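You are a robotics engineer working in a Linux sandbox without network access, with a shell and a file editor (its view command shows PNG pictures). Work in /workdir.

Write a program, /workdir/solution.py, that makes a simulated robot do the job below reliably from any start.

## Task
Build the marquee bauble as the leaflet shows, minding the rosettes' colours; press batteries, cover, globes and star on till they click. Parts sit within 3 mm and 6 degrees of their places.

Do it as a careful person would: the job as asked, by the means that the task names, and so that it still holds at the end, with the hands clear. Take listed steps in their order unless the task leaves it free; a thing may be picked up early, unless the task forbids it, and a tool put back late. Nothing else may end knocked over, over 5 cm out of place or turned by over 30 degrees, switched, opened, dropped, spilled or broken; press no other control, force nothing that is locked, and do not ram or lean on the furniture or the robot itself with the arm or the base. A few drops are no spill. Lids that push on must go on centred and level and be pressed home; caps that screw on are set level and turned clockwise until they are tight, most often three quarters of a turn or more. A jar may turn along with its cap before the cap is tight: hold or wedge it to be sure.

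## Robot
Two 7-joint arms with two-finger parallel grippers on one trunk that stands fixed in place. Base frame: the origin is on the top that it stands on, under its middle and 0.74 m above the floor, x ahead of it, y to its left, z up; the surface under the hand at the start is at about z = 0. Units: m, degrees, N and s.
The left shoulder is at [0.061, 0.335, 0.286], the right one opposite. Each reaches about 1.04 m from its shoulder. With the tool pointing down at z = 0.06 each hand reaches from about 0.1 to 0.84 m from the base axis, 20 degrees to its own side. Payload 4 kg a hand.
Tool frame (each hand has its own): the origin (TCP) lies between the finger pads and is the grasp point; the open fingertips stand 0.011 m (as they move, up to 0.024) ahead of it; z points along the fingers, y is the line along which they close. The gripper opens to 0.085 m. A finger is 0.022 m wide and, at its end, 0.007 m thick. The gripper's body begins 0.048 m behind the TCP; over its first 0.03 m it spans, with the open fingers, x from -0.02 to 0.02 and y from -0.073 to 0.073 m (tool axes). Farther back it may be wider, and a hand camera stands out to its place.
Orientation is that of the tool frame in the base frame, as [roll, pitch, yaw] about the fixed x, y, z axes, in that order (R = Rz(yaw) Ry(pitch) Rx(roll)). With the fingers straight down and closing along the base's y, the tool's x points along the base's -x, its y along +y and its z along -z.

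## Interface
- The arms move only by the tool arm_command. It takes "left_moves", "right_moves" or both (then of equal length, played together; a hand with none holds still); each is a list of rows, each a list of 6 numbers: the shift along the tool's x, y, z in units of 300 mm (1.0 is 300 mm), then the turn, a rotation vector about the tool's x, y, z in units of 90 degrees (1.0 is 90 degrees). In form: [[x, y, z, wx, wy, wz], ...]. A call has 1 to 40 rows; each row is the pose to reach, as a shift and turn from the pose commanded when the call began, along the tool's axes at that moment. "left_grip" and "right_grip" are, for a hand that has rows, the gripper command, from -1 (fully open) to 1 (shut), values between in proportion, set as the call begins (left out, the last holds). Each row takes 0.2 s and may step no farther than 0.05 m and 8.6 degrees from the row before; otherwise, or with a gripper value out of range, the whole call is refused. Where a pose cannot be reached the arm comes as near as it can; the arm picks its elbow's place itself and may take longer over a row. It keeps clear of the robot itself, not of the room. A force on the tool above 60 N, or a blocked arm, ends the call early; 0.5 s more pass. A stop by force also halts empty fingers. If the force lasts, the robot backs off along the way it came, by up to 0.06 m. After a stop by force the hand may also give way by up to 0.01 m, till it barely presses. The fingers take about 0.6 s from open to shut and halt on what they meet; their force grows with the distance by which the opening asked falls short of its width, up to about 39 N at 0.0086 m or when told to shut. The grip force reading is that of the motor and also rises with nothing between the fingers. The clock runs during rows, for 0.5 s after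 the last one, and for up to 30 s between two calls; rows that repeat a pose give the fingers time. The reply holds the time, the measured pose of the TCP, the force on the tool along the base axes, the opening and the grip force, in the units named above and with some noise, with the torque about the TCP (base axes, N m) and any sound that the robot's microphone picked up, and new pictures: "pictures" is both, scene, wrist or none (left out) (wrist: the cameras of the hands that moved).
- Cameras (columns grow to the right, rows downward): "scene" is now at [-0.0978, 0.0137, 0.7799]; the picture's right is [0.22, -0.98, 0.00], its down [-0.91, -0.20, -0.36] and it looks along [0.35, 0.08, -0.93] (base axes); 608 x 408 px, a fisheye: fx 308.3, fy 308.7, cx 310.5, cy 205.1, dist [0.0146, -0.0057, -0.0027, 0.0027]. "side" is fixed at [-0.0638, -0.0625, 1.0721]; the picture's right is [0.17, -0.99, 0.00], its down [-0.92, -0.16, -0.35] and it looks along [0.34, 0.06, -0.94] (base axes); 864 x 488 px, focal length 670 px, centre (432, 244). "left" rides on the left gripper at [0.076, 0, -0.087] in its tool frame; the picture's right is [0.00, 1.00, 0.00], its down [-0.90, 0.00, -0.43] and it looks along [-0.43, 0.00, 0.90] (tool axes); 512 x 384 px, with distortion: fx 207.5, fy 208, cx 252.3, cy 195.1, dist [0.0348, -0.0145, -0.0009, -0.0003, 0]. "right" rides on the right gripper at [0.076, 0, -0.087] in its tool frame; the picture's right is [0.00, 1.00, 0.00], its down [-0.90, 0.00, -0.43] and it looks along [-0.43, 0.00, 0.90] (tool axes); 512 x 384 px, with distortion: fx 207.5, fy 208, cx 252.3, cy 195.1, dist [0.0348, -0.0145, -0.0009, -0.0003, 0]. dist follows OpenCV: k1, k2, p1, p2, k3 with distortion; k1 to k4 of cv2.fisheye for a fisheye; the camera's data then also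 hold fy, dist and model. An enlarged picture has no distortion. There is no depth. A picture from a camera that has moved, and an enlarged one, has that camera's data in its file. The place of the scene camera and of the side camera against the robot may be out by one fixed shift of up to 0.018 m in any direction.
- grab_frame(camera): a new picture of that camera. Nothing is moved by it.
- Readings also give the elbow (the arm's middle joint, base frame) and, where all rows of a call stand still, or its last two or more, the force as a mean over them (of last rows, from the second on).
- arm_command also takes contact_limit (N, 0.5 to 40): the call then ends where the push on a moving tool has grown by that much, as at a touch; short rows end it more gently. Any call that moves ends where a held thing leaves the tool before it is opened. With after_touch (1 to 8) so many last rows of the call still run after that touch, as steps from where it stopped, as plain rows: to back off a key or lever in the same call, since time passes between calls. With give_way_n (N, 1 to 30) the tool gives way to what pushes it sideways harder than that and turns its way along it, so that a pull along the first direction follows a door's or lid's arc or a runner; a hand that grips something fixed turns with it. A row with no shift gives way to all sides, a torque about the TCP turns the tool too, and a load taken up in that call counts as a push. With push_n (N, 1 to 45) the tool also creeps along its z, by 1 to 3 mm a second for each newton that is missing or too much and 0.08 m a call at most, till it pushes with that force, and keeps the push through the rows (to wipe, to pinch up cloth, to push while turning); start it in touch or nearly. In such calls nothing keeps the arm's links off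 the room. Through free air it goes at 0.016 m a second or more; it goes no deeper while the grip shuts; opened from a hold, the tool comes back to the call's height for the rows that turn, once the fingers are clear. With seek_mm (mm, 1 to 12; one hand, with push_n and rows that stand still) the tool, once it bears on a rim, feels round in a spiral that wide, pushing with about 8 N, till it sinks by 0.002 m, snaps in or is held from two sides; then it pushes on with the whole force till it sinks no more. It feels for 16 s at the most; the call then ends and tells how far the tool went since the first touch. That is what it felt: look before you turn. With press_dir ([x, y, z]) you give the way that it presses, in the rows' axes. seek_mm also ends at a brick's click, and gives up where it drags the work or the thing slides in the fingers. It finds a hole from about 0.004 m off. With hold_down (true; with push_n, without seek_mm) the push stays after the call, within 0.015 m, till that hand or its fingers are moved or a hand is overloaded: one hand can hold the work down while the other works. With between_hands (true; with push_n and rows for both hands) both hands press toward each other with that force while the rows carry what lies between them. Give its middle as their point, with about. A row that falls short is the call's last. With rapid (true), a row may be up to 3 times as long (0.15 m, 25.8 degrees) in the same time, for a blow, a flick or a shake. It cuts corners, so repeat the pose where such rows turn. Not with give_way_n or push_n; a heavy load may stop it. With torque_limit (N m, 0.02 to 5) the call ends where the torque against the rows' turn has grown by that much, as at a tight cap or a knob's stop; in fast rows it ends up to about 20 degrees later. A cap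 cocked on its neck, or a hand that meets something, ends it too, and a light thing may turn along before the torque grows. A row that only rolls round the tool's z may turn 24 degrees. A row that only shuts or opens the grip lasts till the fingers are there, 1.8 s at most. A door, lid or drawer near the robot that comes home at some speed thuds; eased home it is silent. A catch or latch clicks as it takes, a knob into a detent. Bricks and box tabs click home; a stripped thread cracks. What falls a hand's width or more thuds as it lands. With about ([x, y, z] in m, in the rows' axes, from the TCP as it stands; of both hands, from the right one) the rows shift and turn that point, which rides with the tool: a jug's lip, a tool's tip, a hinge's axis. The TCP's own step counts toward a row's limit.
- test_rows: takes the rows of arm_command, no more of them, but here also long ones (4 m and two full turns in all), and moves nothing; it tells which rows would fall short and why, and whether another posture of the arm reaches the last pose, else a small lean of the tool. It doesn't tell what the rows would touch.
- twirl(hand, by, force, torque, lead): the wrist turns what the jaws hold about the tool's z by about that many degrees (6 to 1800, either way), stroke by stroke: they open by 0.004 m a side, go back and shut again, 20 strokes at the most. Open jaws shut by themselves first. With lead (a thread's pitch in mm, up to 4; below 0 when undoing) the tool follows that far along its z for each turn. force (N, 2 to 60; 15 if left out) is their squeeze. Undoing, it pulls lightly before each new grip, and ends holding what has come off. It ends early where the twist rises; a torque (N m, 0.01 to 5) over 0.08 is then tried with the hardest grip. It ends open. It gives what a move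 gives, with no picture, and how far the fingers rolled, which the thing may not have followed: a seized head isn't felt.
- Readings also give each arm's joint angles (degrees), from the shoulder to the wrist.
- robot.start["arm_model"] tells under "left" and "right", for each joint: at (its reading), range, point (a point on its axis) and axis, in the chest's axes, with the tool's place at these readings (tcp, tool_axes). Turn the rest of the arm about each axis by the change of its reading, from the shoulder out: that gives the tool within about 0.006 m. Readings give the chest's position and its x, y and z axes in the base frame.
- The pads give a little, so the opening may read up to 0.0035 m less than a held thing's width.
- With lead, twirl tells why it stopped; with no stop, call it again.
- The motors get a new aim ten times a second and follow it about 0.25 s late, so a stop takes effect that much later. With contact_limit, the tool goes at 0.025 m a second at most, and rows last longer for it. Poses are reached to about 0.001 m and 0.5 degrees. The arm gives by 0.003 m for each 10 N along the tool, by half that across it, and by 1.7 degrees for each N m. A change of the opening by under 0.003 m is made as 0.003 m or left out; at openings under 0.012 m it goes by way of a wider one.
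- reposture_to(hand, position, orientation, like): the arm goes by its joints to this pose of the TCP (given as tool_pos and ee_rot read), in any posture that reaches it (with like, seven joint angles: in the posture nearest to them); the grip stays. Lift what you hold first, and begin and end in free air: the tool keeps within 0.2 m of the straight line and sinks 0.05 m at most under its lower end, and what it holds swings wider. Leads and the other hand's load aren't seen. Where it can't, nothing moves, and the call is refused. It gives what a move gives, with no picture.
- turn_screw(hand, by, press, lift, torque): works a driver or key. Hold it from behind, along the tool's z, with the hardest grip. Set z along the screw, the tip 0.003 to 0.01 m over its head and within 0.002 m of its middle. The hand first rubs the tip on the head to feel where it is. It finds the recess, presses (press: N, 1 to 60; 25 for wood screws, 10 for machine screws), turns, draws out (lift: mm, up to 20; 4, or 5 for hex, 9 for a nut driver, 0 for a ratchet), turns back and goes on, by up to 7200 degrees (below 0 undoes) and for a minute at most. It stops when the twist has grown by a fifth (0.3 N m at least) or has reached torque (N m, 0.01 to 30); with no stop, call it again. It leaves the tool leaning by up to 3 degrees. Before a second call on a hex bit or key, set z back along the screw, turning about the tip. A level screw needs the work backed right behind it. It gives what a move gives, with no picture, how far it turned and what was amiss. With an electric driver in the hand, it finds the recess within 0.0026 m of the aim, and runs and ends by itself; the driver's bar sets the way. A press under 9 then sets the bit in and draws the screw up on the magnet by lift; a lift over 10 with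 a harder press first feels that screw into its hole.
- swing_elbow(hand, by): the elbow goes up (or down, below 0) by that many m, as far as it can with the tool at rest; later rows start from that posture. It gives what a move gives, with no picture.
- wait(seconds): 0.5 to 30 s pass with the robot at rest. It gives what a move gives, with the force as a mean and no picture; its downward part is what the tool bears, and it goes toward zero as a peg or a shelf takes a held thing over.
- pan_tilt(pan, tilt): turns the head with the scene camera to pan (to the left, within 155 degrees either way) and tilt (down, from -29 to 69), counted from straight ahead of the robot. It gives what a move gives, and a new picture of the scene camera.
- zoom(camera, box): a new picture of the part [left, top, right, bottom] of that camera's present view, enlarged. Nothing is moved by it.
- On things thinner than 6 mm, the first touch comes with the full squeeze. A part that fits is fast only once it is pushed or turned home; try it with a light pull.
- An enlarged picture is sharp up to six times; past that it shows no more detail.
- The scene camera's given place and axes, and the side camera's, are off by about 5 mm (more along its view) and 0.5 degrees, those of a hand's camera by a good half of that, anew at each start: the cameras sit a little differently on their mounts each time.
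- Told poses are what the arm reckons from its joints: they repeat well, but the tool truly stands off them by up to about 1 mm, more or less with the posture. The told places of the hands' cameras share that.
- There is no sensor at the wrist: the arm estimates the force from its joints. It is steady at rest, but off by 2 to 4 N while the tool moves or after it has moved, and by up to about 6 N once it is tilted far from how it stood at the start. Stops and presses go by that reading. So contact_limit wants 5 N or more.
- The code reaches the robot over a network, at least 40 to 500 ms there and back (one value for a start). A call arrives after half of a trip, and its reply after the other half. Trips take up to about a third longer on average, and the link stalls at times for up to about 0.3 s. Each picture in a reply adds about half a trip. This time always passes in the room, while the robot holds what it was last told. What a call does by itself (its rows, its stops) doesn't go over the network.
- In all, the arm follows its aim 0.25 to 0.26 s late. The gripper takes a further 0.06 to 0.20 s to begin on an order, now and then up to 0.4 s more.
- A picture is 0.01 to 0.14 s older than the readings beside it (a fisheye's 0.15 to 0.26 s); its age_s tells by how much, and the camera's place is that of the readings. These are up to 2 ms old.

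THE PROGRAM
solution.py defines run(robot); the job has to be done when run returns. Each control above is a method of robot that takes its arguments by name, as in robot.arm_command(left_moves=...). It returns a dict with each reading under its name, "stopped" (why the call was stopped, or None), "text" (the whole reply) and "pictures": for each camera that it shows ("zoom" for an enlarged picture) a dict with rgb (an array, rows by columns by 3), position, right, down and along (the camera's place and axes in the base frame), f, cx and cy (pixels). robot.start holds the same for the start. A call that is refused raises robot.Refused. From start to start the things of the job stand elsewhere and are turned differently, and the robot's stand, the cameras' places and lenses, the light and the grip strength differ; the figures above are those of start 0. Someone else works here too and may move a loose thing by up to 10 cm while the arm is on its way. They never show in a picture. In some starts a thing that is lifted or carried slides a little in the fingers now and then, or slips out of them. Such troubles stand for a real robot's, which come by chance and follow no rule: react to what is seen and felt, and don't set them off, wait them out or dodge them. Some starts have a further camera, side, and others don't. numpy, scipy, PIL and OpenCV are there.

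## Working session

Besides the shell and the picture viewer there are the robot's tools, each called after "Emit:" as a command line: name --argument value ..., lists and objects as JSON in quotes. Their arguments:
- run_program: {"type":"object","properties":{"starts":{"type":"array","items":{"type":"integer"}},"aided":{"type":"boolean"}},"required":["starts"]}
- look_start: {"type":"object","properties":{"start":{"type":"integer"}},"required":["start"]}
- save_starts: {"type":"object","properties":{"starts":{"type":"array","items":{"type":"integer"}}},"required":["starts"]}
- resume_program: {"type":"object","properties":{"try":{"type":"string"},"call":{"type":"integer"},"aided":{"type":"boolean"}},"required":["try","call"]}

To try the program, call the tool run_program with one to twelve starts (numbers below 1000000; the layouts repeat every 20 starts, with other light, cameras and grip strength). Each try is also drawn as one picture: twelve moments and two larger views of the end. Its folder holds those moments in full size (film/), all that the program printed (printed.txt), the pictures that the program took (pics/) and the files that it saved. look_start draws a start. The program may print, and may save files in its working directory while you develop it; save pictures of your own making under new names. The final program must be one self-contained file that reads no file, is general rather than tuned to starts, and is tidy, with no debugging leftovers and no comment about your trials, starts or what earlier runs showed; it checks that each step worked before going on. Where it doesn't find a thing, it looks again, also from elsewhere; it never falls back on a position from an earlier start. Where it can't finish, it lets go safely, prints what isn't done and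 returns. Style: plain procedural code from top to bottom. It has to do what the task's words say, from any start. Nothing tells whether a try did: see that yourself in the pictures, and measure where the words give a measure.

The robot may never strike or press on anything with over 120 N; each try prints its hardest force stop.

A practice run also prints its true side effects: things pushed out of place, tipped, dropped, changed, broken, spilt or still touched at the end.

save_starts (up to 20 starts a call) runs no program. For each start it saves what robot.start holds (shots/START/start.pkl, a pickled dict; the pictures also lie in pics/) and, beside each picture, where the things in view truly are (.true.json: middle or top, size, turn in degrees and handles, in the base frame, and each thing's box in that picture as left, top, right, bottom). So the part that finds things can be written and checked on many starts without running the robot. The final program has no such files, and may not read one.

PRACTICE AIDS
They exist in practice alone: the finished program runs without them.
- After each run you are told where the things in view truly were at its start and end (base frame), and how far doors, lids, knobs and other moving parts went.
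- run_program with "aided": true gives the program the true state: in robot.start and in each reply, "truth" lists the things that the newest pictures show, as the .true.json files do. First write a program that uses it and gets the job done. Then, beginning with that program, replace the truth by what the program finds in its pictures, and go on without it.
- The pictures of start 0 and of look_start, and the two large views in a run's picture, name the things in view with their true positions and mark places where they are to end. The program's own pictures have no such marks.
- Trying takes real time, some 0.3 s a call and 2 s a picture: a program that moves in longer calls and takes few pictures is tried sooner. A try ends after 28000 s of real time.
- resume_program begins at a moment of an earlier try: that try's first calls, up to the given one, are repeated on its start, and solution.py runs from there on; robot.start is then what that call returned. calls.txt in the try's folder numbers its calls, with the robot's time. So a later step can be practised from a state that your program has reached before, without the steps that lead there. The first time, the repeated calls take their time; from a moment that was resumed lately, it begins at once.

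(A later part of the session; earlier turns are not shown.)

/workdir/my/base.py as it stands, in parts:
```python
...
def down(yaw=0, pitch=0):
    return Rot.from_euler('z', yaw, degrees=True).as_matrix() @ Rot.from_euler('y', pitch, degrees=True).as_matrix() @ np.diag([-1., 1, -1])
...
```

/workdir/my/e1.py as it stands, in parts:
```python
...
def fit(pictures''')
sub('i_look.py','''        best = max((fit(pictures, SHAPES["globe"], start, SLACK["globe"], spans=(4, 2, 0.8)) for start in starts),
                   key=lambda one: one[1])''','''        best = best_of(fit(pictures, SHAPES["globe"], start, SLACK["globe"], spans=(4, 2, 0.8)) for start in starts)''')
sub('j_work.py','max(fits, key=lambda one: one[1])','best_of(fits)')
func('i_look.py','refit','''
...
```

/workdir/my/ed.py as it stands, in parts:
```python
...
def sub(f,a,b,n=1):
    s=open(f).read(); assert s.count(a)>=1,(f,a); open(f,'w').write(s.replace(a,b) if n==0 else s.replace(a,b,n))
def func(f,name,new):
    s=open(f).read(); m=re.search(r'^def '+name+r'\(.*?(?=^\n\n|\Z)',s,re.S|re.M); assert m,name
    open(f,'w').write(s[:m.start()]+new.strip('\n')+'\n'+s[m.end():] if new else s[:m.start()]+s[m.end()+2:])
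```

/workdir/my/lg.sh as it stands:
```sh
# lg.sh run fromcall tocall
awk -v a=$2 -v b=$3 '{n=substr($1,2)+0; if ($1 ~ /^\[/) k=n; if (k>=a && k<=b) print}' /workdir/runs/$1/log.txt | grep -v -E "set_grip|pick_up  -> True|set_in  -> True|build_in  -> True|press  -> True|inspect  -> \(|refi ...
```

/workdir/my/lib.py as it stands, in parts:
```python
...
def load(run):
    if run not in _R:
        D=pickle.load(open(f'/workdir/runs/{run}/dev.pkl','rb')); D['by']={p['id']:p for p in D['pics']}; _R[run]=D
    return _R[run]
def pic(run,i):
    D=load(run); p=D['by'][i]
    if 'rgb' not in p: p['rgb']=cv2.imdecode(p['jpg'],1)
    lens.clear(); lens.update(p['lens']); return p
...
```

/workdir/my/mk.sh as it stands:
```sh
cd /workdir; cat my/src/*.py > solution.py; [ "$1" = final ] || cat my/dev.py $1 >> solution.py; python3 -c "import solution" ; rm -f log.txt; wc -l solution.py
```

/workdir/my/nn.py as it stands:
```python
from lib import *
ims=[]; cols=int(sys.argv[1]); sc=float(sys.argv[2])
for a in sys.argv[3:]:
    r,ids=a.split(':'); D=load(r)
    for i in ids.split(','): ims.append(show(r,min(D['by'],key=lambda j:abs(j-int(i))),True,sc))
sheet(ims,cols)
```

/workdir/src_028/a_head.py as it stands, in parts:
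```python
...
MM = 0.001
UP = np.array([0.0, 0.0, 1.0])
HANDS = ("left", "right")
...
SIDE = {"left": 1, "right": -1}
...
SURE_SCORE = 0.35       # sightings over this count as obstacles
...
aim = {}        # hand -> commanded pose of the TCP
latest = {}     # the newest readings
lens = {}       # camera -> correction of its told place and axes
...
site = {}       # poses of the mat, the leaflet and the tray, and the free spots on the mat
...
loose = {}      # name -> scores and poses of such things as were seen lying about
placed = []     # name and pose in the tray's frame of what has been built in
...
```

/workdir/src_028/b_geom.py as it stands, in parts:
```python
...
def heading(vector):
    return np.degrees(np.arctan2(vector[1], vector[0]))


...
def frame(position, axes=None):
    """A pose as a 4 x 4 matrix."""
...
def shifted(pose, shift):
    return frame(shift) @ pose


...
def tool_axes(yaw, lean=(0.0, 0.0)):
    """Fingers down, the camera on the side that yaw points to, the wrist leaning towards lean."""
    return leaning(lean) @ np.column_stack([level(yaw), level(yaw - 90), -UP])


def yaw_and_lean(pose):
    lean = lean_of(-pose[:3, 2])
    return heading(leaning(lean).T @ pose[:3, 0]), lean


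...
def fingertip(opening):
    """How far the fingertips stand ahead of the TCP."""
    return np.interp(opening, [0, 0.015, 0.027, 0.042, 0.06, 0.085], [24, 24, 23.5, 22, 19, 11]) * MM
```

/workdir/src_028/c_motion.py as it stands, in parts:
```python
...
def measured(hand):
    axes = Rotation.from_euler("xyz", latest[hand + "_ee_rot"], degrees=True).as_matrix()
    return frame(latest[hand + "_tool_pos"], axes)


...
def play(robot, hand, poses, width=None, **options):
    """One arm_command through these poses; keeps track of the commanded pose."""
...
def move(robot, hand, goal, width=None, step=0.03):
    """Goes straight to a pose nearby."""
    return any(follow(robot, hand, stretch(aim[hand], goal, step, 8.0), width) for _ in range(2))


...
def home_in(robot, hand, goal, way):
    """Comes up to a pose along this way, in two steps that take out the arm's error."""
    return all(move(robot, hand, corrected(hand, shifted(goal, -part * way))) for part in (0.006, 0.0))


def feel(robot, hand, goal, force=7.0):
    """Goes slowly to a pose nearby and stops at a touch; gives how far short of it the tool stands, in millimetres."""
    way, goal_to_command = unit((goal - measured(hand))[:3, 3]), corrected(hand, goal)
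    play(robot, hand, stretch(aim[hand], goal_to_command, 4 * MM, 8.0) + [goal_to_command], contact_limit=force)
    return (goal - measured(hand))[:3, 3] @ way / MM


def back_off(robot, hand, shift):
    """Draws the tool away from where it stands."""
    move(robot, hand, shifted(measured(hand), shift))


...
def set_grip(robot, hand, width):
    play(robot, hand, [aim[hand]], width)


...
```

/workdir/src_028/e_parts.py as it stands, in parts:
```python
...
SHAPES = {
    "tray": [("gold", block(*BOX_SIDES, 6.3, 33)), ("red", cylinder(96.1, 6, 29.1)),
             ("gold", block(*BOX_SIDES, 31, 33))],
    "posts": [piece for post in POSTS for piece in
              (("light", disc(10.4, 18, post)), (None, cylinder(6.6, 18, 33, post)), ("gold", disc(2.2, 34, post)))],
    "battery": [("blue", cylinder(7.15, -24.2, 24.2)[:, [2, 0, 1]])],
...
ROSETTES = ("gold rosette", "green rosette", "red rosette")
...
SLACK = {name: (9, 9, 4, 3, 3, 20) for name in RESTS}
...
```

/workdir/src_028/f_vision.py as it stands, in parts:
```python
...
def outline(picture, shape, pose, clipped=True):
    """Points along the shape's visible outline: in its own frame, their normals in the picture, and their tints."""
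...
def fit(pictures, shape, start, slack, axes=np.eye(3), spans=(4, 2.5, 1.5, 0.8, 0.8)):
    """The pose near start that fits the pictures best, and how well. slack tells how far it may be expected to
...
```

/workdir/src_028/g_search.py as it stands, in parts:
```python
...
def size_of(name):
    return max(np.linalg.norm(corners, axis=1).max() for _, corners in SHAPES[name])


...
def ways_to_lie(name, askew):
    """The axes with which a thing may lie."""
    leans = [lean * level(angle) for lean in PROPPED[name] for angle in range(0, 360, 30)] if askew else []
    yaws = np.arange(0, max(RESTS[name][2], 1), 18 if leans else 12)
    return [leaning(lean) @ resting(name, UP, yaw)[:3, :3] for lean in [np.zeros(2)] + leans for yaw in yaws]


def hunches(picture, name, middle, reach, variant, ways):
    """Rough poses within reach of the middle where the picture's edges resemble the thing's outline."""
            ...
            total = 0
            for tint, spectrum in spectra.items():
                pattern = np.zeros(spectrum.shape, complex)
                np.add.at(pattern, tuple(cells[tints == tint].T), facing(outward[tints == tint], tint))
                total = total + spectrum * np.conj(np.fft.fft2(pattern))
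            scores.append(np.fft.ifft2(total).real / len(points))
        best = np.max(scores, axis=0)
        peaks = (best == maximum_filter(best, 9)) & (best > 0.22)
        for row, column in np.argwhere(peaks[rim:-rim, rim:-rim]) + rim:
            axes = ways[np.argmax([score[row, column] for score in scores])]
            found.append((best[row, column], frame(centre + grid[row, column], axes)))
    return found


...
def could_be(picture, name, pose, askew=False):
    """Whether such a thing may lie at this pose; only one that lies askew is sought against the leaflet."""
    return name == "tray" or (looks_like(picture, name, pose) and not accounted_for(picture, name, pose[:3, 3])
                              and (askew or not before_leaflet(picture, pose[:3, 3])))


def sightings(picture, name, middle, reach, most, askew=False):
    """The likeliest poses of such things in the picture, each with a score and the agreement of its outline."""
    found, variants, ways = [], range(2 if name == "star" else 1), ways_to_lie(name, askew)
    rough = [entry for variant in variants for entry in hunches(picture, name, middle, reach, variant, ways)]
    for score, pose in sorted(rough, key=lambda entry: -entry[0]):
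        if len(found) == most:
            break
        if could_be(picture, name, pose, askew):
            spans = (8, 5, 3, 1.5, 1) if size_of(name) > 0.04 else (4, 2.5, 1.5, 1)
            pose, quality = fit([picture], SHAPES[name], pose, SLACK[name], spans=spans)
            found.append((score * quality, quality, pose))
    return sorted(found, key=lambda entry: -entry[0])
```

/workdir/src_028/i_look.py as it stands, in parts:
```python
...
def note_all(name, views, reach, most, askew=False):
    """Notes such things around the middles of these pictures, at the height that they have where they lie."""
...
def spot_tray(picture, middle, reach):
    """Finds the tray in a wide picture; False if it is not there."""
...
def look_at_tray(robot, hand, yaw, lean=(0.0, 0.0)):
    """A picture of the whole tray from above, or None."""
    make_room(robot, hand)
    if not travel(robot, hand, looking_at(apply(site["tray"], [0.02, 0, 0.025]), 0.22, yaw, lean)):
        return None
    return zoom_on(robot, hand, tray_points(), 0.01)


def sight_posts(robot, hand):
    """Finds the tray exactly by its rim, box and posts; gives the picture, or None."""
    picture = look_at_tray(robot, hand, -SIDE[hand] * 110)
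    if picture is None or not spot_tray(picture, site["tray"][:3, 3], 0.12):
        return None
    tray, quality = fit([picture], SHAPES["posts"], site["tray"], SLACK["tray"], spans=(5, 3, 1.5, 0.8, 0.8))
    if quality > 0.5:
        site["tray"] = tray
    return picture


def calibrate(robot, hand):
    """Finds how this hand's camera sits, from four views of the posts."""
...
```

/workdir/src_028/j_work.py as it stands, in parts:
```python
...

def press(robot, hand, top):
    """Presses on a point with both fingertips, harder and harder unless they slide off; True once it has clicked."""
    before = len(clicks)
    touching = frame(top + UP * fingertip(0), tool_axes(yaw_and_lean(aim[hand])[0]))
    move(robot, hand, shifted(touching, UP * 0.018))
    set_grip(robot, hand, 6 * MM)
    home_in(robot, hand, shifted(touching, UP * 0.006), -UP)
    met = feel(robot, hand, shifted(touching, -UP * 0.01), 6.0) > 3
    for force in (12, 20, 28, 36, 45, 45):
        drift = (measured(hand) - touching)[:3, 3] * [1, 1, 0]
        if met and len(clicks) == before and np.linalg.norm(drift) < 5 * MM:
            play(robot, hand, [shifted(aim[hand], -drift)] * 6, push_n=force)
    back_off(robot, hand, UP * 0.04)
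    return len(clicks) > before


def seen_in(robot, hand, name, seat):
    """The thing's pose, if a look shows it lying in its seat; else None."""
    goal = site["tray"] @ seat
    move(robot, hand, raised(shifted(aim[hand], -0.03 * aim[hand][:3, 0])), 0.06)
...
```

```bash
cd /workdir/my; cut -c1-200 ../runs/028_start178/log.txt; python3 - <<'E'
import pickle,numpy as np
np.set_printoptions(precision=1,suppress=True,linewidth=200)
d=pickle.load(open('/workdir/runs/028_start178/dev.pkl','rb'))
for f in d['fits']: print(f[0],f[1] if isinstance(f[1],str) else 'x',f[2][:3,3]*1e3,f[4][:3,3]*1e3,round(float(np.degrees(np.arctan2(f[4][1,0],f[4][0,0]))),1),round(f[5],2))
print([(p['id'],p['camera']) for p in d['pics']])
E
python3 nn.py 4 0.6 028_start178:8,10,12,14,16,18,20,22; cat src/f_vision.py | sed -n 1,140p
```

```text
[6 t7] find_tray  -> True [383.7 -11.2   0. ]y-0.4l[-0.  0.] 
[8 t14] sight_posts  -> None [383.7 -11.2   0. ]y-0.4l[-0.  0.] q0.09 
[14 t24] calibrate left -> False [383.7 -11.2   0. ]y-0.4l[-0.  0.] [0. 0. 0. 0. 0. 0.] q0.09 
[16 t27] sight_posts  -> None [383.7 -11.2   0. ]y-0.4l[-0.  0.] q0.10 
[22 t37] calibrate left -> False [383.7 -11.2   0. ]y-0.4l[-0.  0.] [0. 0. 0. 0. 0. 0.] q0.10 
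[8] tray [463.7 108.8   0. ] [466.2 107.3   0. ] -86.3 0.21
[8] tray [388.7  68.8   0. ] [389.9  68.9   0. ] -49.5 0.11
[8] tray [358.7  48.8   0. ] [358.3  46.1   0. ] -35.1 0.09
[16] tray [463.7 108.8   0. ] [466.  107.3   0. ] -86.2 0.22
[16] tray [388.7  73.8   0. ] [388.8  71.7   0. ] -48.7 0.1
[(4, 'scene'), (5, 'scene'), (6, 'scene'), (8, 'left'), (10, 'left'), (12, 'left'), (14, 'left'), (16, 'left'), (18, 'left'), (20, 'left'), (22, 'left')]


# ---------------------------------------------------------------- fitting shapes to pictures

def nudged(pose, change, axes=np.eye(3)):
    """The pose shifted (mm) and turned (degrees) about its own origin, along the given axes."""
    return frame(pose[:3, 3] + axes @ change[:3] * MM, turn(axes @ change[3:]) @ pose[:3, :3])


def eye(picture, change=None):
    """The true pose of a picture's camera."""
    change = lens.get(picture["camera"], np.zeros(6)) if change is None else change
    return nudged(frame(picture["position"], camera_axes(picture)), change, picture["tool"][:3, :3])


def project(picture, camera_pose, points):
    local = (points - camera_pose[:3, 3]) @ camera_pose[:3, :3]
    return picture["f"] * local[..., :2] / np.maximum(local[..., 2:], 0.01) + [picture["cx"], picture["cy"]]


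def on_plane(picture, camera_pose, pixels, height):
    rays = np.insert((pixels - [picture["cx"], picture["cy"]]) / picture["f"], 2, 1.0, axis=-1) @ camera_pose[:3, :3].T
    return camera_pose[:3, 3] + rays * (height - camera_pose[2, 3]) / rays[..., 2:]


def tinted(picture, weights):
    """How strongly each pixel answers to a tint's weights."""
    if weights not in picture:
        rgb = cv2.GaussianBlur(picture["rgb"].astype(np.float32), (0, 0), 0.8) + 12
        total = rgb.sum(axis=2)
        picture[weights] = 0.25 * np.tanh(rgb @ np.float32(weights[:3]) / total / 0.25) + weights[3] * np.log(total)
    return picture[weights]


def sample(image, pixels):
    return map_coordinates(image, [pixels[..., 1], pixels[..., 0]], order=1, mode="nearest")


def hull_of(pixels):
    """The outline of a convex piece: its corners' numbers, the corners, and the sides' lengths and outward normals."""
    scaled = (pixels - pixels[0]) / np.ptp(pixels, axis=0).max()
    order = cv2.convexHull(scaled.astype(np.float32), returnPoints=False)[:, 0]
    order = order[np.linalg.norm(np.roll(scaled[order], -1, axis=0) - scaled[order], axis=1) > 1e-4]
    sides = np.roll(pixels[order], -1, axis=0) - pixels[order]
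    lengths = np.linalg.norm(sides, axis=1)
    return order, pixels[order], lengths, sides[:, ::-1] * [1, -1] / lengths[:, None]


def within(hull, pixels, margin=0.0):
    _, corners, _, normals = hull
    return (pixels @ normals.T - (corners * normals).sum(axis=1)).max(axis=1) < margin


def outline(picture, shape, pose, clipped=True):
    """Points along the shape's visible outline: in its own frame, their normals in the picture, and their tints."""
    camera_pose = eye(picture)
    scale = picture["f"] * MM / np.linalg.norm(pose[:3, 3] - camera_pose[:3, 3])
    hulls = [hull_of(project(picture, camera_pose, apply(pose, corners))) for _, corners in shape]
    blinds = [hull_of(project(picture, camera_pose, corners)) for corners in picture["blinds"] if clipped]
    found = []
    for number, ((tint, corners), (order, _, lengths, normals)) in enumerate(zip(shape, hulls)):
        marks = np.append(0.0, np.cumsum(lengths))
        places = np.arange(0.5, marks[-1], max(2.0, 1.2 * scale))
        points = np.column_stack([np.interp(places, marks, row) for row in corners[np.append(order, order[0])].T])
        normals = normals[np.searchsorted(marks, places) - 1]
        pixels = project(picture, camera_pose, apply(pose, points))
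        shown = np.full(len(points), tint is not None)
        for other, hull in enumerate(hulls):
            if other > number or (other < number and shape[other][0] == tint):
                shown &= ~within(hull, pixels + 0.7 * scale * normals)
        for hull in blinds:
            shown &= ~within(hull, pixels, 1.5 * scale)
        if clipped:
            shown &= np.all((pixels > 3) & (pixels < np.array(picture["rgb"].shape[1::-1]) - 4), axis=1)
        found.append((points[shown], normals[shown], np.full(shown.sum(), str(tint))))
    return [np.concatenate(column) for column in zip(*found)] + [scale]


def edges(picture, shape, pose, span):
    """Seeks the edge within span millimetres of each outline point."""
    points, normals, tints, scale = outline(picture, shape, pose)
    pixels = project(picture, eye(picture), apply(pose, points))
    reach = int(max(span * scale, 2.0)) + 2
    steps = np.arange(-reach, reach + 1.0)
    offsets, strengths = np.zeros(len(points)), np.zeros(len(points))
    for tint in np.unique(tints):
        chosen = tints == tint
        across = pixels[chosen, None] + steps[:, None] * normals[chosen, None]
        along = normals[chosen, None, ::-1] * [1, -1]
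        profiles = np.mean([[sample(tinted(picture, weights), across + side * along) for weights in TINTS[tint]]
                            for side in (-1.5, 0, 1.5)], axis=0)
        fall = (profiles[..., :-2] - profiles[..., 2:]).max(axis=0)
        before, here, after = fall[:, :-2], fall[:, 1:-1], fall[:, 2:]
        merit = np.where((here >= before) & (here > after), here, 0) * np.exp(-(steps[2:-2] / reach) ** 2)
        best = np.arange(len(merit)), merit.argmax(axis=1)
        bend = np.minimum(before[best] - 2 * here[best] + after[best], -1e-9)
        offsets[chosen] = steps[2:-2][best[1]] + np.clip((before[best] - after[best]) / (2 * bend), -0.5, 0.5)
        strengths[chosen] = merit[best]
    return {"points": points, "normals": normals, "pixels": pixels + offsets[:, None] * normals, "scale": scale,
            "offsets": offsets, "weights": np.clip(strengths / 0.03, 0, 1)}


def misfit(change, pictures, found, start, slack, axes, span):
    """What fit makes small: the edges' distances from the outline, and the change against its slack."""
    pose, gaps = nudged(start, change[:6], axes), []
    for picture, edge in zip(pictures, found):
        camera_pose = eye(picture, change[6:] if len(change) > 6 else None)
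        gap = ((project(picture, camera_pose, apply(pose, edge["points"])) - edge["pixels"]) * edge["normals"]).sum(1)
        soft = max(span / 4, 0.5 / edge["scale"])
        gap = soft * np.sign(gap) * np.sqrt(np.log1p((gap / edge["scale"] / soft) ** 2))
        gaps.append(min(2.5 * edge["scale"], 12.0) * gap * np.sqrt(edge["weights"] / max(len(gap), 40)))
    return np.concatenate(gaps + [np.arcsinh(change / slack)])


def agreement(picture, shape, pose):
    """The share of the shape's outline that the picture bears out."""
    edge = edges(picture, shape, pose, 2.5)
    whole = len(outline(picture, shape, pose, clipped=False)[0])
    near = np.abs(edge["offsets"]) < 0.5 * edge["scale"] + 0.6
    return (near * edge["weights"]).sum() / max(len(near), 0.3 * whole, 1)


def best_of(fits):
    return max(fits, key=lambda one: one[1])


def fit(pictures, shape, start, slack, axes=np.eye(3), spans=(4, 2.5, 1.5, 0.8, 0.8)):
    """The pose near start that fits the pictures best, and how well. slack tells how far it may be expected to
    shift and turn along the axes; with six more values, the camera's correction is found as well."""
    change, pose = np.append(np.zeros(6), lens.get(pictures[0]["camera"], np.zeros(6)))[:len(slack)], start
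    for span in spans:
        found = [edges(picture, shape, pose, span) for picture in pictures]
        change = least_squares(misfit, change, method="lm", xtol=1e-4,
                               args=(pictures, found, start, np.array(slack, float), axes, span)).x
        pose = nudged(start, change[:6], axes)
        if len(change) > 6:
            lens[pictures[0]["camera"]] = change[6:]
    return pose, np.mean([agreement(picture, shape, pose) for picture in pictures])
```

View /workdir/my/t1.png

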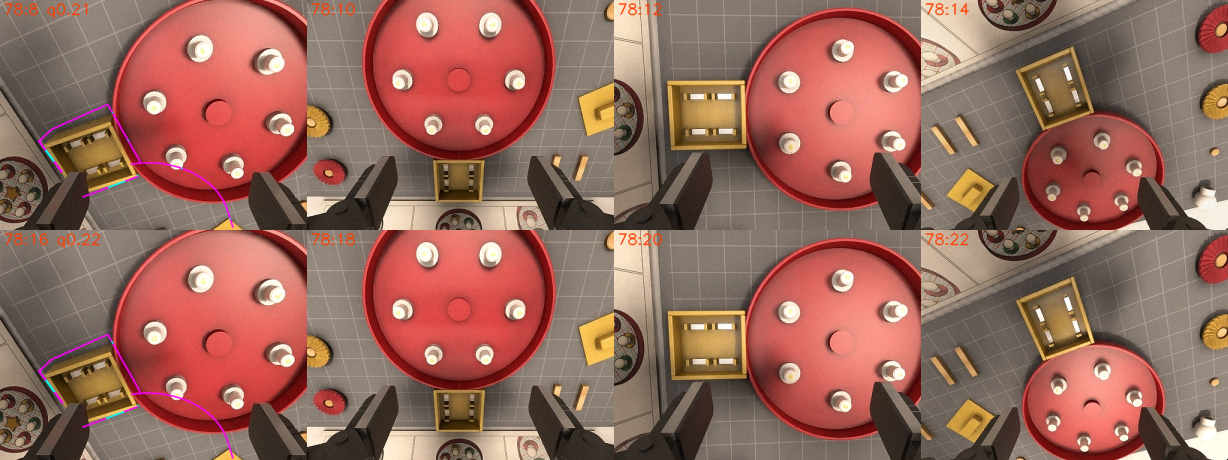

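```bash
cd /workdir/my; grep -n "def load" -A14 lib.py; cat > r178.py <<'E'
exec(open("lib.py").read())
D=load('028_start178'); lens.clear(); lens['left']=np.zeros(6)
mid=np.array([0.3837,-0.0112,0])
for i in (8,10,12,14):
    p=D['by'][i]
    h=sorted(hunches(p,'tray',mid,0.12,0,ways_to_lie('tray',False)),key=lambda e:-e[0])
    print(i,[(round(s,2),(q[:2,3]/MM).round().tolist(),round(heading(q[:3,0]))) for s,q in h[:5]])
    r=fit([p],SHAPES['tray'],frame([0.352,-0.015,0]),SLACK['tray'],spans=(8,5,3,1.5,1)); print('   true',r[0][:3,3]/MM,r[1])
p=D['by'][8]
for dx in (-.03,-.02,-.01,-.005,0,.005,.01,.02):
    h=sorted(hunches(p,'tray',mid+[dx,0,0],0.12,0,ways_to_lie('tray',False)),key=lambda e:-e[0])
    print(dx,[(round(s,2),(q[:2,3]/MM).round().tolist(),round(heading(q[:3,0]))) for s,q in h[:2]])
E
python3 r178.py
```

```text
53:def load(run):
54-    if run not in _R:
55-        D=pickle.load(open(f'/workdir/runs/{run}/dev.pkl','rb')); D['by']={p['id']:p for p in D['pics']}; _R[run]=D
56-    return _R[run]
57-def pic(run,i):
58-    D=load(run); p=D['by'][i]
59-    if 'rgb' not in p: p['rgb']=cv2.imdecode(p['jpg'],1)
60-    lens.clear(); lens.update(p['lens']); return p
61-def show(run,i,best=True,sc=1):
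62-    p=pic(run,i); im=p['rgb'].copy(); fs=[f for f in load(run)['fits'] if f[0][-1]==i]; t=f'{run[-2:]}:{i}'
63-    if fs and best:
64-        f=max(fs,key=lambda f:f[-1]); draw(p,SHAPES[f[1]] if isinstance(f[1],str) else f[1],f[4],im); t+=f' q{f[-1]:.2f}'
65-    if sc!=1: im=cv2.resize(im,None,fx=sc,fy=sc,interpolation=cv2.INTER_AREA)
66-    return label(im,t)Traceback (most recent call last):
  File "/workdir/my/r178.py", line 6, in <module>
    h=sorted(hunches(p,'tray',mid,0.12,0,ways_to_lie('tray',False)),key=lambda e:-e[0])
             ~~~~~~~^^^^^^^^^^^^^^^^^^^^^^^^^^^^^^^^^^^^^^^^^^^^^^^
  File "/workdir/my/src/g_search.py", line 33, in hunches
    images = {tint: cv2.GaussianBlur(tinted(picture, TINTS[tint][variant]), (0, 0), blur) for tint, _ in shape if tint}
                                     ~~~~~~^^^^^^^^^^^^^^^^^^^^^^^^^^^^^^^
  File "/workdir/my/src/f_vision.py", line 29, in tinted
    rgb = cv2.GaussianBlur(picture["rgb"].astype(np.float32), (0, 0), 0.8) + 12
                           ~~~~~~~^^^^^^^
KeyError: 'rgb'
```

```bash
cd /workdir/my; for r in 028_start162 028_start166 028_start185; do echo $r; sh lg.sh $r 27 110 170 | grep -E "build_in|press|heard|feel|seen_in|push_n" | head -24; done
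```

```text
028_start162
[28] build_in battery [139.5 0. 29.5]y-90.0l[0. 0.]
[40] feel -> -0.165 l err[0. -0.2] at [273.8 217.5 32.4]y-89.7l[-0.2 -5.3] F[-1.8 0.5 2.2] o28.8 q7 101 
[53] feel -> 7.31 l err[-0.4 -0.9] at [491.2 -119.5 51.2]y-90.5l[-0. -4.7] F[-2.8 1.4 2.5] o14.4 q7 62 
[55] press left [491.6 -117.5 38.]
[60] feel -> 6.8 l err[1.2 0.9] at [492.8 -116.6 58.8]y-90.4l[-0. 0.] F[-2.7 2.3 2.5] o6.8 q7 65 
[61] ~ {'push_n': 12} [492.1 -118.8 54.7] F [-0.8 1.8 5.3] heard: snap 
[63] build_in battery [114.1 0. 29.5]y-90.0l[0. 0.]
[76] feel -> -0.486 l err[0. 0.2] at [274.1 128.9 32.9]y-90.2l[-0. -0.8] F[-2.4 -0.2 0.8] o28.0 q7 91 
[89] feel -> 7.05 l err[0.4 -0.1] at [466.5 -116.5 50.9]y-89.9l[0. -0.6] F[-2.8 0. 3.3] o14.4 q7 64 
[91] press left [467.1 -116. 37.7]
[96] feel -> 8.16 l err[-0.3 -0.] at [466.8 -116. 59.9]y-89.9l[0.1 -0.1] F[-2.7 -0.4 2.4] o0.0 q7 64 
[97] ~ {'push_n': 12} [467.2 -115.9 53.4] F [-3.5 3. 7.3] heard: snap 
[104] build_in cover [126.8 0. 35.5]y0.0l[0. 0.]
028_start166
[27] build_in battery [139.5 0. 29.5]y-90.0l[0. 0.]
[39] feel -> -0.278 l err[0. -0.1] at [274.8 280. 34.1]y-90.7l[5.2 -0.3] F[1.3 -1.1 2.7] o27.9 q7 107 
[52] feel -> 5.83 l err[-0. 0.4] at [490.9 35.1 50.4]y-90.4l[0.2 -0.3] F[-2. 2.1 2.9] o14.3 q7 74 
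[54] press left [491.2 35.8 36.5]
[59] feel -> 7.67 l err[1. -0.5] at [492.2 35.3 58.2]y-90.4l[0.2 -0.3] F[0. 1.3 1.] o6.8 q7 73 
[60] ~ {'push_n': 12} [491.7 35.8 53.9] F [-0.5 2.5 9.2] heard: snap 
[62] build_in battery [114.1 0. 29.5]y-90.0l[0. 0.]
[75] feel -> 0.609 l err[0.7 0.1] at [275.4 372. 34.7]y-90.2l[4.9 4.6] F[-0.4 -0.4 1.3] o28.4 q7 141 
[88] feel -> 5.19 l err[0.1 0.3] at [466.8 36.8 50.4]y-90.6l[0.1 4.7] F[-0.1 1.1 2.1] o14.3 q7 78 
[90] press left [466.7 35.6 35.9]
[95] feel -> 8.5 l err[-0.4 -0.1] at [466.3 35.5 58.4]y-90.6l[-0.2 0.] F[-0.7 0. 3.3] o0.0 q7 71 
[96] ~ {'push_n': 12} [467.6 35.5 56.2] F [-0.8 0.3 0.7] heard: snap stopped in row 4 (left hand): the held thing left the tool; the comman 
[101] build_in cover [126.8 0. 35.5]y0.0l[0. 0.]
028_start185
[28] build_in battery [139.5 0. 29.5]y-90.0l[0. 0.]
[40] feel -> 0.532 l err[-0.3 -0.3] at [272.8 129.7 35.7]y-90.5l[0.3 1.3] F[1.4 -0.6 1.6] o28.1 q7 90 
[53] feel -> 6.48 l err[0.5 -0.2] at [491.3 -116.5 51.4]y-90.5l[-0.1 0.5] F[0.7 0.6 1.4] o14.4 q7 63 
[55] press left [491.7 -116.2 37.2]
[60] feel -> 7.33 l err[0.4 -0.3] at [492.1 -116.5 58.5]y-90.5l[-0. -0.1] F[0.5 0.4 1.2] o6.7 q7 62 
[61] ~ {'push_n': 12} [492.4 -117.1 53.6] F [-0.1 1.3 7.3] heard: snap 
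[63] build_in battery [114.1 0. 29.5]y-90.0l[0. 0.]
[76] feel -> 0.159 l err[1.1 0.] at [274.3 217.8 34.]y-90.3l[-0.1 -5.3] F[0.8 1. 0.5] o28.5 q7 88 
[89] feel -> 6.53 l err[-0. -0.3] at [466.3 -118.9 50.7]y-90.9l[-0.2 -5.2] F[1.4 1.3 1.9] o14.4 q7 58 
[91] press left [466.4 -116.9 37.2]
[96] feel -> 7.09 l err[0.4 0.2] at [466.8 -116.7 58.3]y-90.9l[0. -0.] F[1. 0.6 2.3] o6.3 q7 61 
[97] ~ {'push_n': 12} [466.7 -117.8 54.6] F [-0.3 1.9 8.3] None 
[98] ~ {'push_n': 20} [466.8 -117.7 52.2] F [-2.2 4.3 20.9] heard: snap 
[105] build_in cover [126.8 0. 35.5]y0.0l[0. 0.]
```

```bash
cd /workdir/my; sed -i "s/D\['by'\]\[i\]/pic('028_start178',i)/; s/D\['by'\]\[8\]/pic('028_start178',8)/" r178.py; python3 r178.py; python3 - <<'E'
import glob,re,collections
C=collections.Counter()
for f in sorted(glob.glob('/workdir/runs/02[3478]_*/log.txt')):
    name=None; inpress=False
    for l in open(f):
        m=re.search(r'\] build_in ([a-z]+)',l)
        if m: name=m.group(1)
        if re.search(r'\] +press (left|right)',l): inpress=True
        if re.search(r'\] +press  ->',l): inpress=False
        if 'heard: snap' in l or 'heard: click' in l:
            m=re.search(r"push_n': (\d+)",l); C[name,inpress,m and int(m.group(1))]+=1
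for k in sorted(C,key=str): print(k,C[k],end='; ')
E
```

```text
8 [(np.float64(0.29), [464.0, 109.0], -84), (np.float64(0.25), [389.0, 69.0], -48)]
   true [348.32 -16.18  -0.  ] 0.47769093703039106
10 [(np.float64(0.62), [354.0, -11.0], 0), (np.float64(0.3), [469.0, -141.0], 84), (np.float64(0.29), [469.0, 114.0], -84)]
   true [346.75 -13.46  -0.  ] 0.5358656925860795
12 [(np.float64(0.33), [464.0, 109.0], -84), (np.float64(0.3), [464.0, -141.0], 84), (np.float64(0.27), [434.0, 104.0], -72), (np.float64(0.26), [489.0, -141.0], 96), (np.float64(0.24), [434.0, -141.0], 72)]
   true [347.31 -16.73  -0.  ] 0.634999285155635
14 [(np.float64(0.72), [349.0, -21.0], 0), (np.float64(0.38), [349.0, 14.0], -12), (np.float64(0.33), [469.0, 104.0], -84), (np.float64(0.28), [469.0, -141.0], 84), (np.float64(0.26), [284.0, 59.0], 36)]
   true [350.39 -17.21  -0.  ] 0.707005854896663
-0.03 [(np.float64(0.5), [349.0, -16.0], 0), (np.float64(0.26), [459.0, 109.0], -84)]
-0.02 [(np.float64(0.49), [344.0, -16.0], 0), (np.float64(0.3), [464.0, 109.0], -84)]
-0.01 [(np.float64(0.5), [344.0, -16.0], 0), (np.float64(0.3), [464.0, 109.0], -84)]
-0.005 [(np.float64(0.5), [344.0, -16.0], 0), (np.float64(0.29), [464.0, 109.0], -84)]
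0 [(np.float64(0.29), [464.0, 109.0], -84), (np.float64(0.25), [389.0, 69.0], -48)]
0.005 [(np.float64(0.5), [354.0, -16.0], 0), (np.float64(0.29), [464.0, 109.0], -84)]
0.01 [(np.float64(0.5), [354.0, -16.0], 0), (np.float64(0.28), [464.0, 109.0], -84)]
0.02 [(np.float64(0.49), [349.0, -16.0], 0), (np.float64(0.27), [464.0, 109.0], -84)]
('battery', True, 12) 57; ('battery', True, 20) 6; ('cover', False, None) 1; ('cover', True, 12) 1; ('cover', True, 20) 20; ('cover', True, 28) 8; ('globe', False, 8) 5; ('globe', False, None) 4; ('globe', True, 12) 28; ('globe', True, 20) 98; ('globe', True, 28) 39; ('globe', True, None) 12; ('star', False, 8) 8; ('star', False, None) 10; ('star', True, 12) 5; ('star', True, 20) 1; ('star', True, None) 4; 
```

```bash
cd /workdir/my; python3 - <<'E'
from ed import *
sub('g_search.py','''        for row, column in np.argwhere(peaks[rim:-rim, rim:-rim]) + rim:
''','''        edge = rim - 3      # neighbouring patches overlap, so that nothing is lost between them
        for row, column in np.argwhere(peaks[edge:-edge, edge:-edge]) + edge:
''')
func('g_search.py','sightings','''
def sightings(picture, name, middle, reach, most, askew=False):
    """The likeliest poses of such things in the picture, each with a score and the agreement of its outline."""
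    found, tried, variants, ways = [], [], range(2 if name == "star" else 1), ways_to_lie(name, askew)
    rough = [entry for variant in variants for entry in hunches(picture, name, middle, reach, variant, ways)]
    for score, pose in sorted(rough, key=lambda entry: -entry[0]):
        if len(found) == most:
            break
        repeated = any(np.linalg.norm((pose - other) * [1, 1, 1, 1 / size_of(name)]) < 0.25 for other in tried)
        if not repeated and could_be(picture, name, pose, askew):
            tried.append(pose)
            spans = (8, 5, 3, 1.5, 1) if size_of(name) > 0.04 else (4, 2.5, 1.5, 1)
            pose, quality = fit([picture], SHAPES[name], pose, SLACK[name], spans=spans)
            found.append((score * quality, quality, pose))
    return sorted(found, key=lambda entry: -entry[0])
''')
func('i_look.py','sight_posts','''
def sight_posts(robot, hand):
    """Finds the tray exactly by its rim, box and posts, if need be from other sides; gives the picture, or None."""
    for yaw in (110, 170, 40):
        picture = look_at_tray(robot, hand, -SIDE[hand] * yaw)
        if picture is not None and spot_tray(picture, site["tray"][:3, 3], 0.12):
            tray, quality = fit([picture], SHAPES["posts"], site["tray"], SLACK["tray"], spans=(5, 3, 1.5, 0.8, 0.8))
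            if quality > 0.5:
                site["tray"] = tray
            return picture
    return None
''')
func('j_work.py','press','''
def press(robot, hand, top):
    """Presses on a point with both fingertips, harder and harder unless they slide off; True once it has clicked.
    One more push then takes it all the way down."""
    before = len(clicks)
    touching = frame(top + UP * fingertip(0), tool_axes(yaw_and_lean(aim[hand])[0]))
    move(robot, hand, shifted(touching, UP * 0.018))
    set_grip(robot, hand, 6 * MM)
    home_in(robot, hand, shifted(touching, UP * 0.006), -UP)
    met = feel(robot, hand, shifted(touching, -UP * 0.01), 6.0) > 3
    for force in (12, 20, 28, 36, 45, 45):
        drift, clicked = (measured(hand) - touching)[:3, 3] * [1, 1, 0], len(clicks) > before
        if met and np.linalg.norm(drift) < 5 * MM:
            play(robot, hand, [shifted(aim[hand], -drift)] * 6, push_n=min(force, 15) if clicked else force)
        if clicked:
            break
    back_off(robot, hand, UP * 0.04)
    return len(clicks) > before
''')
E
python3 r178.py 2>&1 | cut -c1-150 | sed -n '1p;5p;13p'; python3 - <<'E'
import glob,re,collections,pickle,numpy as np
Q=collections.defaultdict(list)
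for f in sorted(glob.glob('/workdir/runs/02[3478]_*/log.txt')):
    r=f.split('/')[3][-7:]; name=None
    for l in open(f):
        m=re.search(r'\] build_in ([a-z]+ ?[a-z]*) ',l)
        if m: name=m.group(1).strip()
        m=re.search(r'\] +(calibrate|sight_seat|sight_held|sight_posts).*? q([01]\.\d+)',l)
        if m: Q[m.group(1),name if m.group(1)[:7]!='calibra' else ''].append((float(m.group(2)),r))
for k in sorted(Q,key=str):
    v=sorted(Q[k]); print(k,len(v),'med',v[len(v)//2][0],[f'{a}@{b[-3:]}' for a,b in v[:5]])
E
```

```text
8 [(np.float64(0.5), [344.0, -16.0], 0), (np.float64(0.5), [354.0, -16.0], 0), (np.float64(0.29), [464.0, 109.0], -84), (np.float64(0.25), [494.0, 109
12 [(np.float64(0.69), [354.0, -16.0], 0), (np.float64(0.68), [344.0, -16.0], 0), (np.float64(0.33), [464.0, 109.0], -84), (np.float64(0.3), [464.0, -
0 [(np.float64(0.5), [344.0, -16.0], 0), (np.float64(0.5), [354.0, -16.0], 0)]
('calibrate', '') 66 med 0.98 ['0.09@178', '0.1@178', '0.91@t62', '0.93@107', '0.93@107']
('sight_held', 'battery') 135 med 1.0 ['0.77@t60', '0.79@t60', '0.81@t60', '0.82@t79', '0.83@107']
('sight_held', 'cover') 33 med 0.92 ['0.87@166', '0.89@175', '0.9@104', '0.9@106', '0.9@107']
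('sight_held', 'globe') 187 med 0.91 ['0.62@171', '0.66@t60', '0.71@106', '0.74@t70', '0.74@t72']
('sight_held', 'gold rosette') 91 med 0.74 ['0.67@t78', '0.67@t78', '0.67@t78', '0.67@t78', '0.68@t78']
('sight_held', 'green rosette') 64 med 0.77 ['0.72@t70', '0.72@t72', '0.72@101', '0.72@111', '0.72@169']
('sight_held', 'insert') 72 med 0.87 ['0.61@107', '0.64@t65', '0.7@t62', '0.71@100', '0.72@100']
('sight_held', 'red rosette') 62 med 0.76 ['0.7@109', '0.7@162', '0.7@190', '0.71@116', '0.71@125']
('sight_held', 'star') 29 med 0.77 ['0.6@107', '0.66@107', '0.69@145', '0.72@t60', '0.73@162']
('sight_posts', 'insert') 36 med 0.97 ['0.2@t79', '0.25@t65', '0.85@t70', '0.88@t72', '0.94@t62']
('sight_posts', None) 66 med 0.82 ['0.09@178', '0.1@178', '0.35@109', '0.38@166', '0.41@166']
('sight_seat', 'battery') 72 med 0.89 ['0.73@t64', '0.73@109', '0.74@t72', '0.75@109', '0.75@162']
('sight_seat', 'cover') 39 med 0.94 ['0.63@t65', '0.63@109', '0.63@167', '0.66@t78', '0.73@t72']
('sight_seat', 'globe') 195 med 1.0 ['0.36@t78', '0.36@176', '0.87@t60', '0.87@125', '0.87@175']
('sight_seat', 'gold rosette') 95 med 1.0 ['0.99@t79', '1.0@t60', '1.0@t60', '1.0@t62', '1.0@t62']
('sight_seat', 'green rosette') 68 med 1.0 ['0.89@t79', '0.97@t60', '0.99@t64', '1.0@t60', '1.0@t60']
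('sight_seat', 'insert') 40 med 0.79 ['0.61@107', '0.64@t65', '0.7@t62', '0.72@100', '0.72@100']
('sight_seat', 'red rosette') 67 med 1.0 ['0.35@t79', '0.98@t79', '0.99@t65', '0.99@t79', '1.0@t60']
('sight_seat', 'star') 44 med 0.84 ['0.05@t65', '0.06@t65', '0.06@t65', '0.06@t65', '0.06@t65']
```

```bash
cd /workdir/my; cat > reg.py <<'E'
import sys
exec(open("lib.py").read().replace('/workdir/my/src/',sys.argv[1]+'/'))
import json,collections,time
C=collections.Counter(); rng=np.random.default_rng(1); t0=time.process_time()
def truth(layout):
    d=json.load(open(glob.glob(f'/workdir/shots/{layout}/pics/*scene.true.json')[0])); d=d if isinstance(d,list) else d['things']
    out=collections.defaultdict(list)
    for x in d:
        m=next(v for k,v in x.items() if k.startswith('middle')); out[x['name'].split()[-1]].append(np.array(m))
    return out
for f in sorted(glob.glob('/workdir/runs/02[48]_*/dev.pkl')):
    run=f.split('/')[3]; D=load(run); T=truth(int(run.split('start')[1])%20)
    first=[p['id'] for p in D['pics'] if p['camera'] in HANDS][0]
    p=pic(run,first); lens['left']=np.zeros(6); true=D['site']['mat'] if run!='028_start178' else frame([.35,-.016,0])
    for k in range(4):
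        site.clear(); ok=spot_tray(p,true[:3,3]+np.append(rng.uniform(-.04,.04,2),0),0.12) and np.linalg.norm((site['tray']-true)[:2,3])<.015; C['tray',bool(ok)]+=1
    sc=[p['id'] for p in D['pics'] if p['camera']=='scene'][3:6]
    if len(sc)<3: continue
    site.update(D['site']); site['tray']=site['mat']; placed.clear()
    call=[c for c in D['calls'] if c[0]<=sc[0]][-1]; latest.update(call[3])
    views=[(pic(run,i),np.array([0.35,y,0.0])) for i,y in zip(sc,(0,.36,-.36))]
    loose.clear()
    for name in ('battery','insert','globe','star')+ROSETTES:
        loose[name]=[]; note_all(name,views,0.3,10 if name=='globe' else 3)
    for kind,places in T.items():
        if kind not in('battery','insert','globe','star','rosette'): continue
        seen=[e for n in loose if n.endswith(kind) for e in loose[n]]
        for m in places: C[kind,'sure' if any(s>SURE_SCORE and np.linalg.norm(q[:2,3]-m[:2])<.03 for s,q in seen) else 'weak' if any(np.linalg.norm(q[:2,3]-m[:2])<.03 for s,q in seen) else 'MISS']+=1
        for s,q in seen:
            if min(np.linalg.norm(q[:2,3]-m[:2]) for m in places)>.03: C[kind,'FALSE' if s>SURE_SCORE else 'false']+=1
print(sys.argv[1],sorted(C.items(),key=str),round(time.process_time()-t0))
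E
(OMP_NUM_THREADS=1 python3 reg.py /workdir/src_028 > o1.txt 2>&1 &  OMP_NUM_THREADS=1 python3 reg.py /workdir/my/src > o2.txt 2>&1; wait); tail -3 o1.txt o2.txt | tr -d "'"; python3 nat.py 028 | cut -c1-200 | head -20
```

```text
028_start185 globe#23@724 z65 d201  []tail: option used in invalid context -- 3
```

```bash
cd /workdir/my; for f in o1.txt o2.txt; do tail -n 3 $f | tr -d "'"; done; grep -E "survey|sweep|study|pick_up  -> False|set_in  -> False|TRAVEL|REFUSED|lose" ../runs/028_start*/log.txt | grep -v "^[^ ]* t[0-9]*\] survey" | sed -E 's/.*start//; s/\/log.txt:/ /; s/ +/ /g' | cut -c1-90 | tr '\n' ';'
```

```text
  File "/workdir/my/reg.py", line 9, in truth
    m=next(v for k,v in x.items() if k.startswith(middle)); out[x[name].split()[-1]].append(np.array(m))
StopIteration
  File "/workdir/my/reg.py", line 9, in truth
    m=next(v for k,v in x.items() if k.startswith(middle)); out[x[name].split()[-1]].append(np.array(m))
StopIteration
145 [261 t312] survey ;145 [605 t689] survey ;145 [670 t769] survey ;164 [661 t808] survey ;166 [679 t820] survey ;169 [146 t200] survey ;169 [659 t764] survey ;171 [576 t739] survey ;171 [636 t815] survey ;171 [683 t876] set_in -> False ;175 [655 t906] survey ;176 [640 t761] survey ;176 [702 t838] survey ;185 [662 t797] survey ;190 [719 t1125] survey ;
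```

```bash
cd /workdir/my; python3 -c "
import json,glob
d=json.load(open(glob.glob('/workdir/shots/0/pics/*scene.true.json')[0])); print(str(d)[:300])"; sh lg.sh 028_start171 640 690 150 | tail -22; sh lg.sh 028_start176 0 900 150 | grep -B3 -A5 "q0.36"
```

```text
{'time_s': 0.0, 'things': [{'name': 'plaid insert', 'centre': [0.44, 0.363, 0.019], 'size': [0.182, 0.182, 0.021], 'yaw': -140.0, 'tilt': 5, 'foot_top_z': [-0.003, 0.041], 'box': [216, 93, 272, 139]}, {'name': 'paper rosette', 'centre': [0.477, -0.19, 0.016], 'size': [0.04, 0.04, 0.005], 'yaw': -90.
[647] refit -> ([281.3 -470. 17.4]y-0.0l[0. 0.],0.921) (pic644,pic647) 
[648] plan_grasp -> (right,[281.3 -470. 34.4]y15.0l[0. 0.],0.041,27) 
[652] feel -> 0.118 r err[-0.4 -0.] at [280.9 -470. 34.5]y14.9l[-0.3 -0.2] F[0. 0.4 -0.9] o41.1 q7 -17 
[653] shows_back -> False pic647 
[656] plan_grasp -> (right,[281.3 -470. 34.4]y15.0l[0. 0.],0.041,27) 
[658] refit -> ([279.8 -468.3 18.3]y106.2l[-27.4 77.5],0.886) (pic658) 
[659] plan_grasp -> (right,[279.9 -468.6 35.3]y-70.5l[0.3 -0.9],0.041,27) 
[662] refit -> ([280.3 -468.2 19.4]y-0.0l[0. 0.],0.807) (pic658,pic662) 
[663] plan_grasp -> (right,[280.3 -468.2 36.4]y-75.0l[0. 0.],0.041,27) 
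[667] feel -> -0.121 r err[-0. 0.1] at [280.3 -468.1 36.3]y-75.1l[-0.1 -0.1] F[-0.7 0.1 0.1] o40.8 q7 -79 
[668] shows_back -> False pic662 
[670] set_in [0. 60. 47.]y0.0l[0. 0.]
[673] sight_seat -> True [350.5 -67.8 -0.]y-0.1l[-0. 0.] q1.00 pic[673] 
[676] sight_held -> pic676 q0.62 n16 in [0.4 0.2 17.6] now [351.3 -7.4 69.9]y74.8l[-0. -0.1] 
[679] feel -> 5.94 r err[0.3 0.4] at [350.5 -7.3 64.6]y0.2l[-0.3 -0.2] F[0. -1.2 0.3] o25.2 q7 -87 
[683] seen_in -> None goal [350.6 -7.8 47.]y74.9l[-0. 0.] 
[683] set_in -> False 
[683] pick_up globe [351. -7.4 47.]y75.3l[-0.4 -0.1] False False
[684] plan_grasp -> (right,[350.9 -7.5 64.]y-0.0l[-0.4 -0.1],0.041,27) 
[685] refit -> ([347.9 -7.7 48.7]y173.9l[-83.5 8.2],0.778) (pic685) 
[686] plan_grasp -> (right,[340.7 -7. 64.1]y174.4l[-24.9 2.4],0.041,27) 
[690] refit -> ([347.4 -7.1 46.4]y177.1l[-74.4 8.5],0.788) (pic685,pic690) 
[761] feel -> 0.251 r err[0.2 0.4] at [279.2 -236. 42.6]y105.1l[-1.5 4.9] F[0.3 1.3 -2.1] o42.8 q7 20 
[762] shows_back -> False pic756 
[764] set_in [0. 60. 47.]y0.0l[0. 0.]
[767] sight_seat -> False [352.4 -114.6 -0.]y-0.5l[0. 0.] q0.36 pic[767] 
[772] find_tray -> True [352. -116.8 0.]y-0.2l[-0. 0.] 
[774] sight_seat -> True [351.5 -116.7 0.]y-0.2l[-0. -0.] q1.00 pic[774] 
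[777] sight_held -> pic777 q0.97 n1 in [-0.2 -0.2 17.5] now [350.4 -56.2 69.6]y14.9l[0.2 0.1] 
[780] feel -> 6.51 r err[0.2 0.5] at [351.1 -54.7 64.9]y120.0l[-2.6 4.4] F[-0.5 -2.3 -1.4] o26.0 q7 35 
[784] refit -> ([351.5 -56.3 48.6]y-0.0l[-0. 0.],0.891) (pic784) 
```

```bash
cd /workdir/my; sed -i "s/m=next(v for k,v in x.items() if k.startswith('middle'))/m=x['centre']/" reg.py; (OMP_NUM_THREADS=1 python3 reg.py /workdir/src_028 > o1.txt 2>&1 &  OMP_NUM_THREADS=1 python3 reg.py /workdir/my/src > o2.txt 2>&1; wait); for f in o1.txt o2.txt; do tail -n 3 $f | tr -d "'"; done
```

```text
/workdir/src_028 [((battery, FALSE), 31), ((battery, false), 20), ((battery, sure), 46), ((globe, MISS), 3), ((globe, false), 199), ((globe, sure), 115), ((globe, weak), 20), ((insert, sure), 19), ((insert, weak), 4), ((rosette, false), 11), ((rosette, sure), 130), ((rosette, weak), 8), ((star, false), 47), ((star, sure), 23), ((tray, False), 10), ((tray, True), 86)] 409
/workdir/my/src [((battery, FALSE), 31), ((battery, false), 20), ((battery, sure), 46), ((globe, MISS), 2), ((globe, false), 206), ((globe, sure), 116), ((globe, weak), 20), ((insert, sure), 19), ((insert, weak), 4), ((rosette, false), 12), ((rosette, sure), 130), ((rosette, weak), 8), ((star, false), 53), ((star, sure), 23), ((tray, True), 96)] 422
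```

```bash
cd /workdir; awk 'length>120' my/src/*.py; rm -rf src_029; cp -r my/src src_029; sh my/mk.sh final; grep -c -i "truth\|pickle\|development" solution.py; md5sum solution.py; cp solution.py final_b.py
```

```text
1627 solution.py
0
c1b684ec8d64751f47108e9b9c9435bf  solution.py
```

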